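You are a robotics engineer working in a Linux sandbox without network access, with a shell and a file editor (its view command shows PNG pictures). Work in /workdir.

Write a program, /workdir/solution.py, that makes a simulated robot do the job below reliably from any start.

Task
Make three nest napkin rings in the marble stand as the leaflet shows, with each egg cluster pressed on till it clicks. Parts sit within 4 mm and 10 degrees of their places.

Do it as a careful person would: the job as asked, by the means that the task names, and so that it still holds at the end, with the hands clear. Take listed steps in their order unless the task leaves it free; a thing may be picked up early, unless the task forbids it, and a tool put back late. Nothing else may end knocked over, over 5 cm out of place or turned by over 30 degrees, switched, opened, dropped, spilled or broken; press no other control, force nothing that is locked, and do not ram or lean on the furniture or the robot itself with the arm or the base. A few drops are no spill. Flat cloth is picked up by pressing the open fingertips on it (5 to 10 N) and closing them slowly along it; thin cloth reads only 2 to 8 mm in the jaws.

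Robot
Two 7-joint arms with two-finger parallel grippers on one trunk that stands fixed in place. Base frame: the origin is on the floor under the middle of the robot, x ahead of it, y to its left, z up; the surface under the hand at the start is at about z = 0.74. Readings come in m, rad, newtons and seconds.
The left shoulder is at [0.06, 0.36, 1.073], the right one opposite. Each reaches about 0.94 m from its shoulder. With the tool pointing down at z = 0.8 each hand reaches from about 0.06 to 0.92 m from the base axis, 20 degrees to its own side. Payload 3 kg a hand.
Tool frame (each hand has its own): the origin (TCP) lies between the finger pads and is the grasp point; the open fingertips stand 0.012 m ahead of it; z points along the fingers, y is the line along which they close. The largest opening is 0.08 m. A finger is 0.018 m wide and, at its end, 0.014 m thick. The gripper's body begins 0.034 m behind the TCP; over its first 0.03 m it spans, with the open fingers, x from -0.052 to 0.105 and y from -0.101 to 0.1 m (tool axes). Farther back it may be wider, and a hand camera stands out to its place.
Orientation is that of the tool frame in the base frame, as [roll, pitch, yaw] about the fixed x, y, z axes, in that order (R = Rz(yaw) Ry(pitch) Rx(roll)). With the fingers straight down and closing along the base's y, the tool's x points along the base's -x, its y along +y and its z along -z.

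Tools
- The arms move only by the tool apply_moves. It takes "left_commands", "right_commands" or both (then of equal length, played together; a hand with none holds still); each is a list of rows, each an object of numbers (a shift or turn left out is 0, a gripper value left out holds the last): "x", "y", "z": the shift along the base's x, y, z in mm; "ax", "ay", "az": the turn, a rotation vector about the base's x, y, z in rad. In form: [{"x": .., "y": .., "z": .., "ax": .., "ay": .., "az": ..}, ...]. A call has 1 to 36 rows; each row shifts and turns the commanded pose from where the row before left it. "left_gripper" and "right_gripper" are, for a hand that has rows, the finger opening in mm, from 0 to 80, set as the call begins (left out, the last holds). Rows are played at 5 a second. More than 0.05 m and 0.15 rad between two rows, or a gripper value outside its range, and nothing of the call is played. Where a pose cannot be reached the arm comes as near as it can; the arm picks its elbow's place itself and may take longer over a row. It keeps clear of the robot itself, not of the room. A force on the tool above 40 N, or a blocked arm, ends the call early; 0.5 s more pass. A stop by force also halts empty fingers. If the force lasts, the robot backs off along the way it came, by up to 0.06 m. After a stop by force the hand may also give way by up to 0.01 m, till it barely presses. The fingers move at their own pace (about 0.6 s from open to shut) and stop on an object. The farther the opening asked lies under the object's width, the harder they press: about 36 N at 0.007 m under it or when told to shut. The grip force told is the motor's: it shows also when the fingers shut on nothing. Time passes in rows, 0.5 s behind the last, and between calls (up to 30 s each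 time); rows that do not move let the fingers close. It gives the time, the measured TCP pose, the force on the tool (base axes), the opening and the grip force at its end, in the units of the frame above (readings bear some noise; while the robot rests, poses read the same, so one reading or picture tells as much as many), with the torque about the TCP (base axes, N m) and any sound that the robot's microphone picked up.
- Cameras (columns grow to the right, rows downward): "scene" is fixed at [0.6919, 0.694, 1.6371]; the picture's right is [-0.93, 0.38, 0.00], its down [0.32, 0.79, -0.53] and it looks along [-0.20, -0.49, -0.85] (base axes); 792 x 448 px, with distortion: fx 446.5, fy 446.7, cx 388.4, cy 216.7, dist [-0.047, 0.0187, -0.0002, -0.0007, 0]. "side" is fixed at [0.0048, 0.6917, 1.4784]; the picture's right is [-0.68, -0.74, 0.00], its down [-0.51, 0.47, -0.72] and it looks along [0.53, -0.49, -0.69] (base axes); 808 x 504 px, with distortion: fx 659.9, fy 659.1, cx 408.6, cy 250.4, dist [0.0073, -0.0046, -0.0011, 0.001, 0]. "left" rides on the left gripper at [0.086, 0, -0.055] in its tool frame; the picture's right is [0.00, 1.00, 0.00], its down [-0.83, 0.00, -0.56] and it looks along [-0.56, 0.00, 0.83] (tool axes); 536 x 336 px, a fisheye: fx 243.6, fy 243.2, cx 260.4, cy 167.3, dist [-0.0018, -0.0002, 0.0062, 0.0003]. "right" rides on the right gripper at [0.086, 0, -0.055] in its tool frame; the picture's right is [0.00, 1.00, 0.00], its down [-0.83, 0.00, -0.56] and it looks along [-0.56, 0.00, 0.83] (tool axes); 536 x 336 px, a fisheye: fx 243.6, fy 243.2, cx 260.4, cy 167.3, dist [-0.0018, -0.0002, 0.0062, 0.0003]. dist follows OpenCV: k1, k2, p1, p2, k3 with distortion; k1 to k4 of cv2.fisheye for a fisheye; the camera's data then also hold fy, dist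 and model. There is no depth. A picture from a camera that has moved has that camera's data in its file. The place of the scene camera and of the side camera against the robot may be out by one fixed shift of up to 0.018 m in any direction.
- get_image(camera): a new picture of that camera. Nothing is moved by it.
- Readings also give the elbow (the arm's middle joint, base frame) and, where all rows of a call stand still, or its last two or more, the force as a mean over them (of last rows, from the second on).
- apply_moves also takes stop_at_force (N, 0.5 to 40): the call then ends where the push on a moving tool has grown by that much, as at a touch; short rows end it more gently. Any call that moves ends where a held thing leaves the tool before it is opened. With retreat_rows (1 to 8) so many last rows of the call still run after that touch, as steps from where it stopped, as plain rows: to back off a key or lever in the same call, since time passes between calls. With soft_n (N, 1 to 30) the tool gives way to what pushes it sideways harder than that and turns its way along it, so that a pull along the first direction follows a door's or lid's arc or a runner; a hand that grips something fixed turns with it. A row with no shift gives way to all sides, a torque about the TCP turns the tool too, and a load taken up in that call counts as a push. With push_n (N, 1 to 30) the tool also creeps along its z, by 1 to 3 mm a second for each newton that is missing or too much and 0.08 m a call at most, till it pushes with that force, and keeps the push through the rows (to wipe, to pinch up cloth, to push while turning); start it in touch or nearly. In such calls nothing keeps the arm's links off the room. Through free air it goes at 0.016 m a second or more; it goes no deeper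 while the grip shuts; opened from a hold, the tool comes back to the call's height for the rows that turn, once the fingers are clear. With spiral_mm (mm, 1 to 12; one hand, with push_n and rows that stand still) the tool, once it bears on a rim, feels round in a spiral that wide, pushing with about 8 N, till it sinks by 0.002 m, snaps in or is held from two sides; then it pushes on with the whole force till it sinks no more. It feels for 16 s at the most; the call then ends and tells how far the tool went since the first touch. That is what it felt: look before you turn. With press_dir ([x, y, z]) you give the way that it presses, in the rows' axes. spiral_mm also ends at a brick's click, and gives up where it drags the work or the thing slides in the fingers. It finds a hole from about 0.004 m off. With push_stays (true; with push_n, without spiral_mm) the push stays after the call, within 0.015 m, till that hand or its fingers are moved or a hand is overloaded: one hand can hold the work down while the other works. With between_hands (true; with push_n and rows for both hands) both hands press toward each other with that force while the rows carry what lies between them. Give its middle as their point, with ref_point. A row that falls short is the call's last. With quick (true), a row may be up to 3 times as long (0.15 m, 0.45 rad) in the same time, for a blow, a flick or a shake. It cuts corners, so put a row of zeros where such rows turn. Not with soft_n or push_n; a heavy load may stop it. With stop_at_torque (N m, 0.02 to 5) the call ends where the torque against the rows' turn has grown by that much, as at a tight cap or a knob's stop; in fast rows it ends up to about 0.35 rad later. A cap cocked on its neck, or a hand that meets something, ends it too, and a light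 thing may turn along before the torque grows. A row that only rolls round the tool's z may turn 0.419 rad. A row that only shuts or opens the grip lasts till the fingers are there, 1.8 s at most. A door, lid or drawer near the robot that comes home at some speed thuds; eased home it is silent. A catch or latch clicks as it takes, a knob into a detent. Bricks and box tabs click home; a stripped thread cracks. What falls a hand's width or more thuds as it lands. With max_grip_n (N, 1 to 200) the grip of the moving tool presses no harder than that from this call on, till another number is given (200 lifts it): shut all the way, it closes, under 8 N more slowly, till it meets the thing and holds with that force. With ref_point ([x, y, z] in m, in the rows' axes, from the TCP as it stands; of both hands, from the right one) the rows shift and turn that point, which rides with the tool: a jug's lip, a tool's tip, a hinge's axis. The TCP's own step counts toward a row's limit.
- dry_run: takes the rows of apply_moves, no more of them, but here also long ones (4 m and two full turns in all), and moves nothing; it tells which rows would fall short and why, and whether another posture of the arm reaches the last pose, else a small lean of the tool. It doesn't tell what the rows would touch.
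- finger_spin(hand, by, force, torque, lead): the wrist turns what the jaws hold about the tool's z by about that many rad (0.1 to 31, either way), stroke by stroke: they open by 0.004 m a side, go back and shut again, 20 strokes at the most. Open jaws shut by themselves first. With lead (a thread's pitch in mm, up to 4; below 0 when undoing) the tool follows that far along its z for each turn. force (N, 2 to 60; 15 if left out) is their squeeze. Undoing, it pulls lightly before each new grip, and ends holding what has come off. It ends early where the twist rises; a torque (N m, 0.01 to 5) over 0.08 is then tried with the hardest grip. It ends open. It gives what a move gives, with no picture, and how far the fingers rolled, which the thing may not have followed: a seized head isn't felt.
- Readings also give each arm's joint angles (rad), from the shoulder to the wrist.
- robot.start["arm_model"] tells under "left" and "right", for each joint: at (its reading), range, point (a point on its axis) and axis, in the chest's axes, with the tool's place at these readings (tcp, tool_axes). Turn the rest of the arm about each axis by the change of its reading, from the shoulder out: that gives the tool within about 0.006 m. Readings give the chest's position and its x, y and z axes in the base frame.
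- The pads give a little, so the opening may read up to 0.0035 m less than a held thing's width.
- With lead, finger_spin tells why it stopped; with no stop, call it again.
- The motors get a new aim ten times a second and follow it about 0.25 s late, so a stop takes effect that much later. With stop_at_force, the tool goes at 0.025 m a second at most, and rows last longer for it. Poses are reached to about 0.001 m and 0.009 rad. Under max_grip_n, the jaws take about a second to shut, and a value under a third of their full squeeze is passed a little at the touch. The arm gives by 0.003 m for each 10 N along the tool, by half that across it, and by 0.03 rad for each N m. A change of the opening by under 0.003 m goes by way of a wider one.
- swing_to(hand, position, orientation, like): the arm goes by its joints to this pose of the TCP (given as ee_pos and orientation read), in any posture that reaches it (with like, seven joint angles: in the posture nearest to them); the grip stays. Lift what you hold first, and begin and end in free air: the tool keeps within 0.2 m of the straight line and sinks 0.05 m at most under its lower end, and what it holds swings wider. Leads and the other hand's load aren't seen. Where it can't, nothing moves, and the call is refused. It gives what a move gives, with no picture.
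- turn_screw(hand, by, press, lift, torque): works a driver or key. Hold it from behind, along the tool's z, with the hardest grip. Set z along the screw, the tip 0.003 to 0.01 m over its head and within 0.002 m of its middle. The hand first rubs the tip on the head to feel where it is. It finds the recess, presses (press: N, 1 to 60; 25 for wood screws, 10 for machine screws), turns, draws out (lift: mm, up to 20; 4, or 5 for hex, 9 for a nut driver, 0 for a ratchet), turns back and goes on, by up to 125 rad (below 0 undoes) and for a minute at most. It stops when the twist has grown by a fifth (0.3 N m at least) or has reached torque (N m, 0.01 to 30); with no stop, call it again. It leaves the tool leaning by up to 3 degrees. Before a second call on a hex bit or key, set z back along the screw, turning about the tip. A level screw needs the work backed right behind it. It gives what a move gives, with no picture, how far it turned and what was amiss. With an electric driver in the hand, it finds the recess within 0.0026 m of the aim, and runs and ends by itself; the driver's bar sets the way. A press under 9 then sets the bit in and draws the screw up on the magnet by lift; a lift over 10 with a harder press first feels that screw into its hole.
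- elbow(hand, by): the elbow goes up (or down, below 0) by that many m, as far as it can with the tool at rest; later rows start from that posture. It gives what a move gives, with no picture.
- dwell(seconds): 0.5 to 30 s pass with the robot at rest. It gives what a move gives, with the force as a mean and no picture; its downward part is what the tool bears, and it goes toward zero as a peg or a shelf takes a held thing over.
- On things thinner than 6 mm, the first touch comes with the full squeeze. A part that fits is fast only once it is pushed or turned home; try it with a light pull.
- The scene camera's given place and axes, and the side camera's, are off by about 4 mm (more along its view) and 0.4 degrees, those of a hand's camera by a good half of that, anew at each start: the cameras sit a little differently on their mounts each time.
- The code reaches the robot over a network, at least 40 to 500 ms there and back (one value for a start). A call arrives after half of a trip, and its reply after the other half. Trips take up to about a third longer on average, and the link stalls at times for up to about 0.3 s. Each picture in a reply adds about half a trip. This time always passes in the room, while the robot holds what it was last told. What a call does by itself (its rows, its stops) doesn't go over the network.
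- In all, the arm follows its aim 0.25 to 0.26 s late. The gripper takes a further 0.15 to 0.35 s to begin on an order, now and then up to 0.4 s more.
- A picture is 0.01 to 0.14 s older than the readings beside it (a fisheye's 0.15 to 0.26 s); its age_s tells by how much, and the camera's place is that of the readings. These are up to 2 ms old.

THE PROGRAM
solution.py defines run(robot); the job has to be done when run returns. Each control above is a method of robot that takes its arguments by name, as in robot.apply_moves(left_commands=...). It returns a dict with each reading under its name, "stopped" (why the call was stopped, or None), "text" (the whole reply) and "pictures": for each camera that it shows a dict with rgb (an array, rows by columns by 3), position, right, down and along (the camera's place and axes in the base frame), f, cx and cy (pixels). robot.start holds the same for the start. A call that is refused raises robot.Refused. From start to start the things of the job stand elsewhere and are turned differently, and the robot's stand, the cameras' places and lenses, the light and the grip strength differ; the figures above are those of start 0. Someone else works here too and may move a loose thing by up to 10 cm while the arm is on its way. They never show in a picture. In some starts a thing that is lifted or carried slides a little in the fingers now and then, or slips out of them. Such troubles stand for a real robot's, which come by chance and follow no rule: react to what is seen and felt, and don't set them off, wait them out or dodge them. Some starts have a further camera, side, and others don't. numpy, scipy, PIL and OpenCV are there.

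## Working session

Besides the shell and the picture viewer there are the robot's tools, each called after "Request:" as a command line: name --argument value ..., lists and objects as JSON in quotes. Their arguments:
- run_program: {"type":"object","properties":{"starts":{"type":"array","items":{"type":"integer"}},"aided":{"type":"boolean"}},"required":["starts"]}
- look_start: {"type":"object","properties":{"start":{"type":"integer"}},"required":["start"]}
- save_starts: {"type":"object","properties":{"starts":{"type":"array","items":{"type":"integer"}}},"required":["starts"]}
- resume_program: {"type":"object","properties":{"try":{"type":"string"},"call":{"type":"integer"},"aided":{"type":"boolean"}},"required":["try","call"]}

Start 0 reads:
clock: 0.0
left_ee_pos: [0.3983, 0.3337, 1.0576]
left_orientation: [-3.141, 0.0, 3.141]
left_wrist_force: [0.5, 0.3, 0.9]
left_moment: [0.0, 0.02, 0.02]
left_finger_gap: 0.0802
left_gripper_force: 0.0
left_joint angles: [0.056, -0.651, 0.021, 2.716, 0.014, 1.077, 0.065]
left_elbow: [-0.0677, 0.3659, 1.3732]
right_ee_pos: [0.5677, -0.1289, 1.0369]
right_orientation: [-3.142, 0.0, 3.142]
right_wrist_force: [-0.5, 0.4, -0.1]
right_moment: [0.02, -0.01, 0.0]
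right_finger_gap: 0.0799
right_gripper_force: 0.0
right_joint angles: [0.344, 0.065, 0.084, 2.08, -0.007, 0.997, 0.431]
right_elbow: [0.153, -0.3187, 1.3866]
chest position: [0.0001, 0.0, 1.073]
chest axes: [[1.0, 0.0, 0.0], [0.0, 1.0, 0.0], [0.0, 0.0, 1.0]]
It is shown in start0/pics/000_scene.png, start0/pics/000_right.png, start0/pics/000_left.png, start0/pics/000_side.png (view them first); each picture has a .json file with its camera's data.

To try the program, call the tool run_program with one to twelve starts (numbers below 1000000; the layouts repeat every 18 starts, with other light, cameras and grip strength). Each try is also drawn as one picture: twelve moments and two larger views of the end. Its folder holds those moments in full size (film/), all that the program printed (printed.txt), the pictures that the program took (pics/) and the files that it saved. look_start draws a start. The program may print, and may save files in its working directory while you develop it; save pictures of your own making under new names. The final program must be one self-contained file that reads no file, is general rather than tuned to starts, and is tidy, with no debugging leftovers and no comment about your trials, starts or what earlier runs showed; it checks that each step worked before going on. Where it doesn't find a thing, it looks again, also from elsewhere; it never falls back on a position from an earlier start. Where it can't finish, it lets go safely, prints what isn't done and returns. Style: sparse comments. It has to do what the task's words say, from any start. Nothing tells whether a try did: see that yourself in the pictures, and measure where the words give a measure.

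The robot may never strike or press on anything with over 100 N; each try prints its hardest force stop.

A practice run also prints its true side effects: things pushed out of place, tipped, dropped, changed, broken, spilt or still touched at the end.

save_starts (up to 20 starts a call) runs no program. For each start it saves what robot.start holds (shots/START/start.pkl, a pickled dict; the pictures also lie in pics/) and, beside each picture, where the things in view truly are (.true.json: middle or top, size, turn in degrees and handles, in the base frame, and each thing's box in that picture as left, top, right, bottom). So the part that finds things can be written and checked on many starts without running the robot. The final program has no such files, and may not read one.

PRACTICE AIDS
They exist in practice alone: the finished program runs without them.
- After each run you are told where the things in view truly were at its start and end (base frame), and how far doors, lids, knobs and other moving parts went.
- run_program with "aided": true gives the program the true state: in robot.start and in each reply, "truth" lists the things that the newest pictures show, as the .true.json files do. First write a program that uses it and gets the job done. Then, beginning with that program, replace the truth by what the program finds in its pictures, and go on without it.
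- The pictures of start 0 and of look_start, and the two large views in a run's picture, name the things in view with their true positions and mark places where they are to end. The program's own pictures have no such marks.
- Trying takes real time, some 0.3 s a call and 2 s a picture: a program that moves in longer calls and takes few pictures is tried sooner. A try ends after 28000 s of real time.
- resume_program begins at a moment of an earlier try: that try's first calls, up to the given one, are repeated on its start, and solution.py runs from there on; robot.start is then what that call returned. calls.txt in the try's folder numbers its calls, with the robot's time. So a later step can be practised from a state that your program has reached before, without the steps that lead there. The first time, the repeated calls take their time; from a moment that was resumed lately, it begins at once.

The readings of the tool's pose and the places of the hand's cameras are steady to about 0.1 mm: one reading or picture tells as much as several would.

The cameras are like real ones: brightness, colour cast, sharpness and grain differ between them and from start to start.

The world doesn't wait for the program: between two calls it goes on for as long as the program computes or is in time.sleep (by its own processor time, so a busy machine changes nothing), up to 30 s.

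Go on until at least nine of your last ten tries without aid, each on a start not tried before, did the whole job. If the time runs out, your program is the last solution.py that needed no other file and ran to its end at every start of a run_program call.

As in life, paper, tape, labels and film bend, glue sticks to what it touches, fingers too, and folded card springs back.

```bash
cd /workdir; ls -laR . | head -60; for f in start0/pics/*.json; do echo $f; cat $f; echo; done; nproc; python3 -c "import cv2, scipy, numpy; print(cv2.__version__, scipy.__version__, numpy.__version__)"
```

```text
.:
total 16
drwxr-xr-x  4 agent agent 4096 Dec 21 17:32 .
drwxr-xr-x 22 root  root  4096 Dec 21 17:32 ..
drwxr-xr-x  2 agent agent 4096 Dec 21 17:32 pics
drwxr-xr-x  3 agent agent 4096 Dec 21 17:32 start0

./pics:
total 8
drwxr-xr-x 2 agent agent 4096 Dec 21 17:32 .
drwxr-xr-x 4 agent agent 4096 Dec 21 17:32 ..

./start0:
total 12
drwxr-xr-x 3 agent agent 4096 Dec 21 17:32 .
drwxr-xr-x 4 agent agent 4096 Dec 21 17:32 ..
drwxr-xr-x 2 agent agent 4096 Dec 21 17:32 pics

./start0/pics:
total 1464
drwxr-xr-x 2 agent agent   4096 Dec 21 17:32 .
drwxr-xr-x 3 agent agent   4096 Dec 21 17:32 ..
-rw-r--r-- 1 agent agent    270 Jan  1  1970 000_left.json
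-rw-r--r-- 1 agent agent 252135 Jan  1  1970 000_left.png
-rw-r--r-- 1 agent agent    274 Jan  1  1970 000_right.json
-rw-r--r-- 1 agent agent 236064 Jan  1  1970 000_right.png
-rw-r--r-- 1 agent agent    275 Jan  1  1970 000_scene.json
-rw-r--r-- 1 agent agent 467409 Jan  1  1970 000_scene.png
-rw-r--r-- 1 agent agent    277 Jan  1  1970 000_side.json
-rw-r--r-- 1 agent agent 511308 Jan  1  1970 000_side.png
start0/pics/000_left.json
{"position": [0.3123, 0.3338, 1.1129], "right": [-0.0005, 1.0, -0.0003], "down": [0.8275, 0.0006, 0.5616], "along": [0.5616, 0.0, -0.8275], "f": 243.6, "cx": 260.4, "cy": 167.3, "fy": 243.2, "dist": [-0.0018, -0.0002, 0.0062, 0.0003], "model": "fisheye", "age_s": 0.207}
start0/pics/000_right.json
{"position": [0.4829, -0.1301, 1.0914], "right": [-0.0009, 1.0, -0.0002], "down": [0.8273, 0.0008, 0.5617], "along": [0.5617, 0.0003, -0.8273], "f": 243.6, "cx": 260.4, "cy": 167.3, "fy": 243.2, "dist": [-0.0018, -0.0002, 0.0062, 0.0003], "model": "fisheye", "age_s": 0.197}
start0/pics/000_scene.json
{"position": [0.6919, 0.694, 1.6371], "right": [-0.9256, 0.3786, 0.0], "down": [0.3221, 0.7874, -0.5255], "along": [-0.199, -0.4864, -0.8508], "f": 446.5, "cx": 388.4, "cy": 216.7, "fy": 446.7, "dist": [-0.047, 0.0187, -0.0002, -0.0007, 0], "model": "radial", "age_s": 0.094}
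start0/pics/000_side.json
{"position": [0.0048, 0.6917, 1.4784], "right": [-0.6751, -0.7377, 0.0], "down": [-0.5122, 0.4687, -0.7197], "along": [0.5309, -0.4859, -0.6943], "f": 659.9, "cx": 408.6, "cy": 250.4, "fy": 659.1, "dist": [0.0073, -0.0046, -0.0011, 0.001, 0], "model": "radial", "age_s": 0.098}
2
4.12.0 1.16.1 2.3.5
```

View /workdir/start0/pics/000_scene.png

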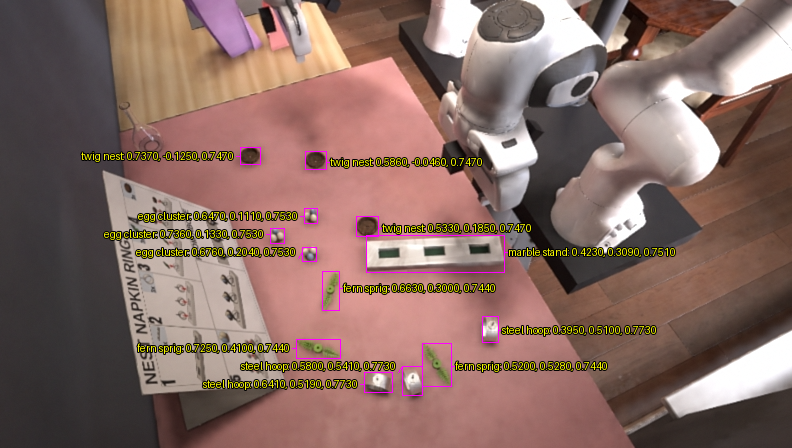

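View /workdir/start0/pics/000_right.png

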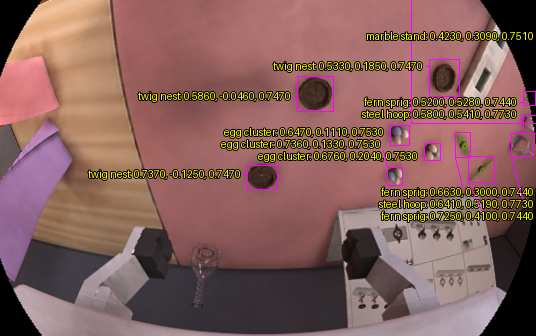

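View /workdir/start0/pics/000_left.png

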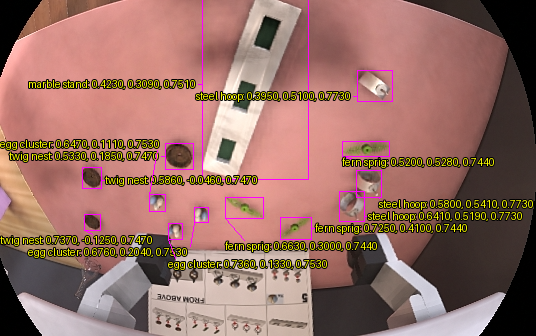

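View /workdir/start0/pics/000_side.png

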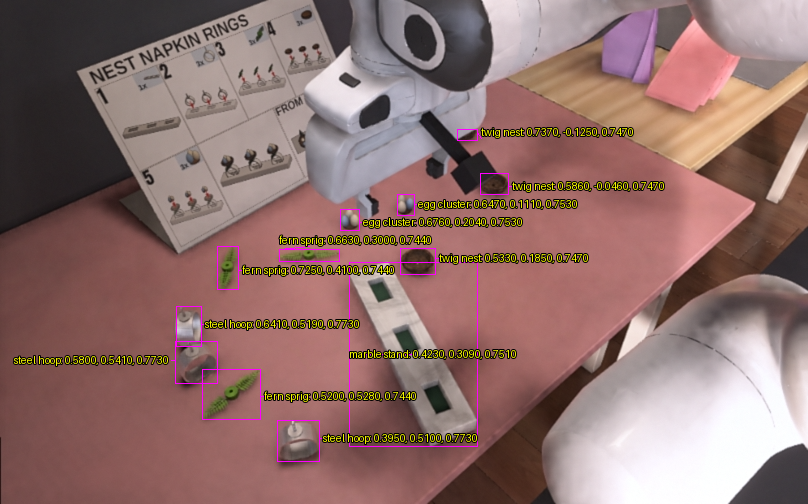

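Request:
save_starts --starts '[0,1,2,3,4,5,6,7,8,9,10,11,12,13,14,15,16,17]'

```text
shots/0: start.pkl, pics/000_scene.true.json, pics/000_right.true.json, pics/000_left.true.json, pics/000_side.true.json
shots/1: start.pkl, pics/000_scene.true.json, pics/000_right.true.json, pics/000_left.true.json, pics/000_side.true.json
shots/2: start.pkl, pics/000_scene.true.json, pics/000_right.true.json, pics/000_left.true.json, pics/000_side.true.json
shots/3: start.pkl, pics/000_scene.true.json, pics/000_right.true.json, pics/000_left.true.json, pics/000_side.true.json
shots/4: start.pkl, pics/000_scene.true.json, pics/000_right.true.json, pics/000_left.true.json, pics/000_side.true.json
shots/5: start.pkl, pics/000_scene.true.json, pics/000_right.true.json, pics/000_left.true.json, pics/000_side.true.json
shots/6: start.pkl, pics/000_scene.true.json, pics/000_right.true.json, pics/000_left.true.json, pics/000_side.true.json
shots/7: start.pkl, pics/000_scene.true.json, pics/000_right.true.json, pics/000_left.true.json, pics/000_side.true.json
shots/8: start.pkl, pics/000_scene.true.json, pics/000_right.true.json, pics/000_left.true.json, pics/000_side.true.json
shots/9: start.pkl, pics/000_scene.true.json, pics/000_right.true.json, pics/000_left.true.json, pics/000_side.true.json
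shots/10: start.pkl, pics/000_scene.true.json, pics/000_right.true.json, pics/000_left.true.json, pics/000_side.true.json
shots/11: start.pkl, pics/000_scene.true.json, pics/000_right.true.json, pics/000_left.true.json, pics/000_side.true.json
shots/12: start.pkl, pics/000_scene.true.json, pics/000_right.true.json, pics/000_left.true.json, pics/000_side.true.json
shots/13: start.pkl, pics/000_scene.true.json, pics/000_right.true.json, pics/000_left.true.json, pics/000_side.true.json
shots/14: start.pkl, pics/000_scene.true.json, pics/000_right.true.json, pics/000_left.true.json, pics/000_side.true.json
shots/15: start.pkl, pics/000_scene.true.json, pics/000_right.true.json, pics/000_left.true.json, pics/000_side.true.json
shots/16: start.pkl, pics/000_scene.true.json, pics/000_right.true.json, pics/000_left.true.json, pics/000_side.true.json
shots/17: start.pkl, pics/000_scene.true.json, pics/000_right.true.json, pics/000_left.true.json, pics/000_side.true.json
```

```bash
cd /workdir; ls -R shots/0; cat shots/0/pics/000_scene.true.json; echo; python3 -c "
import pickle
s=pickle.load(open('shots/0/start.pkl','rb'))
for k,v in s.items():
    if k=='pictures':
        for c,p in v.items(): print(c,{a:(b if a!='rgb' else b.shape) for a,b in p.items()})
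    else: print(k,':',v)
"
```

```text
shots/0:
pics
start.pkl

shots/0/pics:
000_left.json
000_left.png
000_left.true.json
000_right.json
000_right.png
000_right.true.json
000_scene.json
000_scene.png
000_scene.true.json
000_side.json
000_side.png
000_side.true.json
{"time_s": 0.0, "things": [{"name": "marble stand", "centre": [0.423, 0.309, 0.751], "size": [0.3, 0.064, 0.023], "yaw": -20.0, "tilt": 0, "foot_top_z": [0.74, 0.763], "box": [366, 235, 504, 272]}, {"name": "steel hoop", "centre": [0.395, 0.51, 0.773], "size": [0.048, 0.022, 0.066], "yaw": 62.0, "tilt": 0, "foot_top_z": [0.74, 0.806], "box": [482, 316, 498, 342]}, {"name": "fern sprig", "centre": [0.52, 0.528, 0.744], "size": [0.023, 0.094, 0.009], "yaw": -172.0, "tilt": 0, "foot_top_z": [0.74, 0.749], "box": [422, 343, 451, 386]}, {"name": "twig nest", "centre": [0.586, -0.046, 0.747], "size": [0.051, 0.051, 0.014], "yaw": 136.0, "tilt": 0, "foot_top_z": [0.74, 0.754], "box": [305, 151, 326, 169]}, {"name": "steel hoop", "centre": [0.58, 0.541, 0.773], "size": [0.048, 0.022, 0.066], "yaw": 88.0, "tilt": 0, "foot_top_z": [0.74, 0.806], "box": [402, 366, 422, 395]}, {"name": "fern sprig", "centre": [0.663, 0.3, 0.744], "size": [0.023, 0.094, 0.009], "yaw": 143.0, "tilt": 0, "foot_top_z": [0.74, 0.749], "box": [322, 271, 339, 310]}, {"name": "twig nest", "centre": [0.737, -0.125, 0.747], "size": [0.051, 0.051, 0.014], "yaw": 158.0, "tilt": 0, "foot_top_z": [0.74, 0.754], "box": [240, 147, 260, 164]}, {"name": "steel hoop", "centre": [0.641, 0.519, 0.773], "size": [0.048, 0.022, 0.066], "yaw": 144.0, "tilt": 0, "foot_top_z": [0.74, 0.806], "box": [364, 372, 392, 392]}, {"name": "fern sprig", "centre": [0.725, 0.41, 0.744], "size": [0.023, 0.094, 0.009], "yaw": 49.0, "tilt": 0, "foot_top_z": [0.74, 0.749], "box":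 [296, 339, 340, 358]}, {"name": "twig nest", "centre": [0.533, 0.185, 0.747], "size": [0.051, 0.051, 0.014], "yaw": -91.0, "tilt": 0, "foot_top_z": [0.74, 0.754], "box": [356, 216, 378, 236]}, {"name": "egg cluster", "centre": [0.676, 0.204, 0.753], "size": [0.03, 0.031, 0.026], "yaw": -158.0, "tilt": 0, "foot_top_z": [0.74, 0.766], "box": [302, 247, 316, 261]}, {"name": "egg cluster", "centre": [0.647, 0.111, 0.753], "size": [0.03, 0.031, 0.026], "yaw": -12.0, "tilt": 0, "foot_top_z": [0.74, 0.766], "box": [304, 208, 317, 223]}, {"name": "egg cluster", "centre": [0.736, 0.133, 0.753], "size": [0.03, 0.031, 0.026], "yaw": 28.0, "tilt": 0, "foot_top_z": [0.74, 0.766], "box": [270, 228, 284, 243]}]}
stopped : None
text : clock: 0.0
left_ee_pos: [0.3983, 0.3337, 1.0576]
left_orientation: [-3.141, 0.0, 3.141]
left_wrist_force: [0.5, 0.3, 0.9]
left_moment: [0.0, 0.02, 0.02]
left_finger_gap: 0.0802
left_gripper_force: 0.0
left_joint angles: [0.056, -0.651, 0.021, 2.716, 0.014, 1.077, 0.065]
left_elbow: [-0.0677, 0.3659, 1.3732]
right_ee_pos: [0.5677, -0.1289, 1.0369]
right_orientation: [-3.142, 0.0, 3.142]
right_wrist_force: [-0.5, 0.4, -0.1]
right_moment: [0.02, -0.01, 0.0]
right_finger_gap: 0.0799
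right_gripper_force: 0.0
right_joint angles: [0.344, 0.065, 0.084, 2.08, -0.007, 0.997, 0.431]
right_elbow: [0.153, -0.3187, 1.3866]
chest position: [0.0001, 0.0, 1.073]
chest axes: [[1.0, 0.0, 0.0], [0.0, 1.0, 0.0], [0.0, 0.0, 1.0]]
clock : 0.0
left_ee_pos : [0.3983, 0.3337, 1.0576]
left_orientation : [-3.141, 0.0, 3.141]
left_wrist_force : [0.5, 0.3, 0.9]
left_moment : [0.0, 0.02, 0.02]
left_finger_gap : 0.0802
left_gripper_force : 0.0
left_joint angles : [0.056, -0.651, 0.021, 2.716, 0.014, 1.077, 0.065]
left_elbow : [-0.0677, 0.3659, 1.3732]
right_ee_pos : [0.5677, -0.1289, 1.0369]
right_orientation : [-3.142, 0.0, 3.142]
right_wrist_force : [-0.5, 0.4, -0.1]
right_moment : [0.02, -0.01, 0.0]
right_finger_gap : 0.0799
right_gripper_force : 0.0
right_joint angles : [0.344, 0.065, 0.084, 2.08, -0.007, 0.997, 0.431]
right_elbow : [0.153, -0.3187, 1.3866]
chest position : [0.0001, 0.0, 1.073]
chest axes : [[1.0, 0.0, 0.0], [0.0, 1.0, 0.0], [0.0, 0.0, 1.0]]
scene {'position': array([0.6919, 0.694 , 1.6371]), 'right': array([-0.9256,  0.3786,  0.    ]), 'down': array([ 0.3221,  0.7874, -0.5255]), 'along': array([-0.199 , -0.4864, -0.8508]), 'f': 446.5, 'cx': 388.4, 'cy': 216.7, 'fy': 446.7, 'dist': array([-0.047 ,  0.0187, -0.0002, -0.0007,  0.    ]), 'model': 'radial', 'age_s': 0.094, 'rgb': (448, 792, 3)}
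right {'position': array([ 0.4829, -0.1301,  1.0914]), 'right': array([-9.e-04,  1.e+00, -2.e-04]), 'down': array([8.273e-01, 8.000e-04, 5.617e-01]), 'along': array([ 5.617e-01,  3.000e-04, -8.273e-01]), 'f': 243.6, 'cx': 260.4, 'cy': 167.3, 'fy': 243.2, 'dist': array([-0.0018, -0.0002,  0.0062,  0.0003]), 'model': 'fisheye', 'age_s': 0.197, 'rgb': (336, 536, 3)}
left {'position': array([0.3123, 0.3338, 1.1129]), 'right': array([-5.e-04,  1.e+00, -3.e-04]), 'down': array([8.275e-01, 6.000e-04, 5.616e-01]), 'along': array([ 0.5616,  0.    , -0.8275]), 'f': 243.6, 'cx': 260.4, 'cy': 167.3, 'fy': 243.2, 'dist': array([-0.0018, -0.0002,  0.0062,  0.0003]), 'model': 'fisheye', 'age_s': 0.207, 'rgb': (336, 536, 3)}
side {'position': array([0.0048, 0.6917, 1.4784]), 'right': array([-0.6751, -0.7377,  0.    ]), 'down': array([-0.5122,  0.4687, -0.7197]), 'along': array([ 0.5309, -0.4859, -0.6943]), 'f': 659.9, 'cx': 408.6, 'cy': 250.4, 'fy': 659.1, 'dist': array([ 0.0073, -0.0046, -0.0011,  0.001 ,  0.    ]), 'model': 'radial', 'age_s': 0.098, 'rgb': (504, 808, 3)}
arm_model : {'left': {'at': [0.05533, -0.65101, 0.02112, 2.71626, 0.01449, 1.07634, 0.06528], 'range': [[-2.86234, 2.86234], [-1.72788, 1.72788], [-2.86234, 2.86234], [0.10472, 3.03687], [-2.86234, 2.86234], [-0.57596, 3.12414], [-3.64774, 2.07694]], 'point': [[0.06, 0.36, 0.0], [0.06, 0.36, 0.0], [-0.1312, 0.3706, 0.2514], [-0.0658, 0.3652, 0.3013], [0.3105, 0.3395, 0.1917], [0.3105, 0.3395, 0.1917], [0.3983, 0.3337, 0.0847]], 'axis': [[0.0, 0.0, -1.0], [0.0553, 0.9985, 0.0], [0.6051, -0.0335, -0.7954], [0.072, 0.9973, 0.0128], [-0.8784, 0.0574, 0.4745], [0.0652, 0.9979, 0.0], [0.0, 0.0, 1.0]], 'slides': [False, False, False, False, False, False, False], 'tcp': [0.3983, 0.3337, -0.0153], 'tool_axes': [[-1.0, 0.0, 0.0001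], [0.0, 1.0, 0.0], [0.0, 0.0, -1.0]]}, 'right': {'at': [0.34366, 0.0644, 0.08465, 2.08096, -0.00646, 0.99658, 0.43162], 'range': [[-2.86234, 2.86234], [-1.72788, 1.72788], [-2.86234, 2.86234], [0.10472, 3.03687], [-2.86234, 2.86234], [-0.57596, 3.12414], [-3.64774, 2.07694]], 'point': [[0.06, -0.36, 0.0], [0.06, -0.36, 0.0], [0.0791, -0.3532, 0.3153], [0.154, -0.3189, 0.3101], [0.4878, -0.1658, 0.1707], [0.4878, -0.1658, 0.1707], [0.5677, -0.129, 0.0637]], 'axis': [[0.0, 0.0, 1.0], [-0.337, 0.9415, 0.0], [0.0606, 0.0217, 0.9979], [-0.4152, 0.9097, 0.0054], [0.7626, 0.3513, -0.5432], [-0.4184, 0.9083, 0.0], [0.0, 0.0, -1.0]], 'slides': [False, False, False, False, False, False, False], 'tcp': [0.5677, -0.129, -0.0363], 'tool_axes': [[-1.0, -0.0001, 0.0], [-0.0001, 1.0, 0.0], [0.0, 0.0, -1.0]]}}
```

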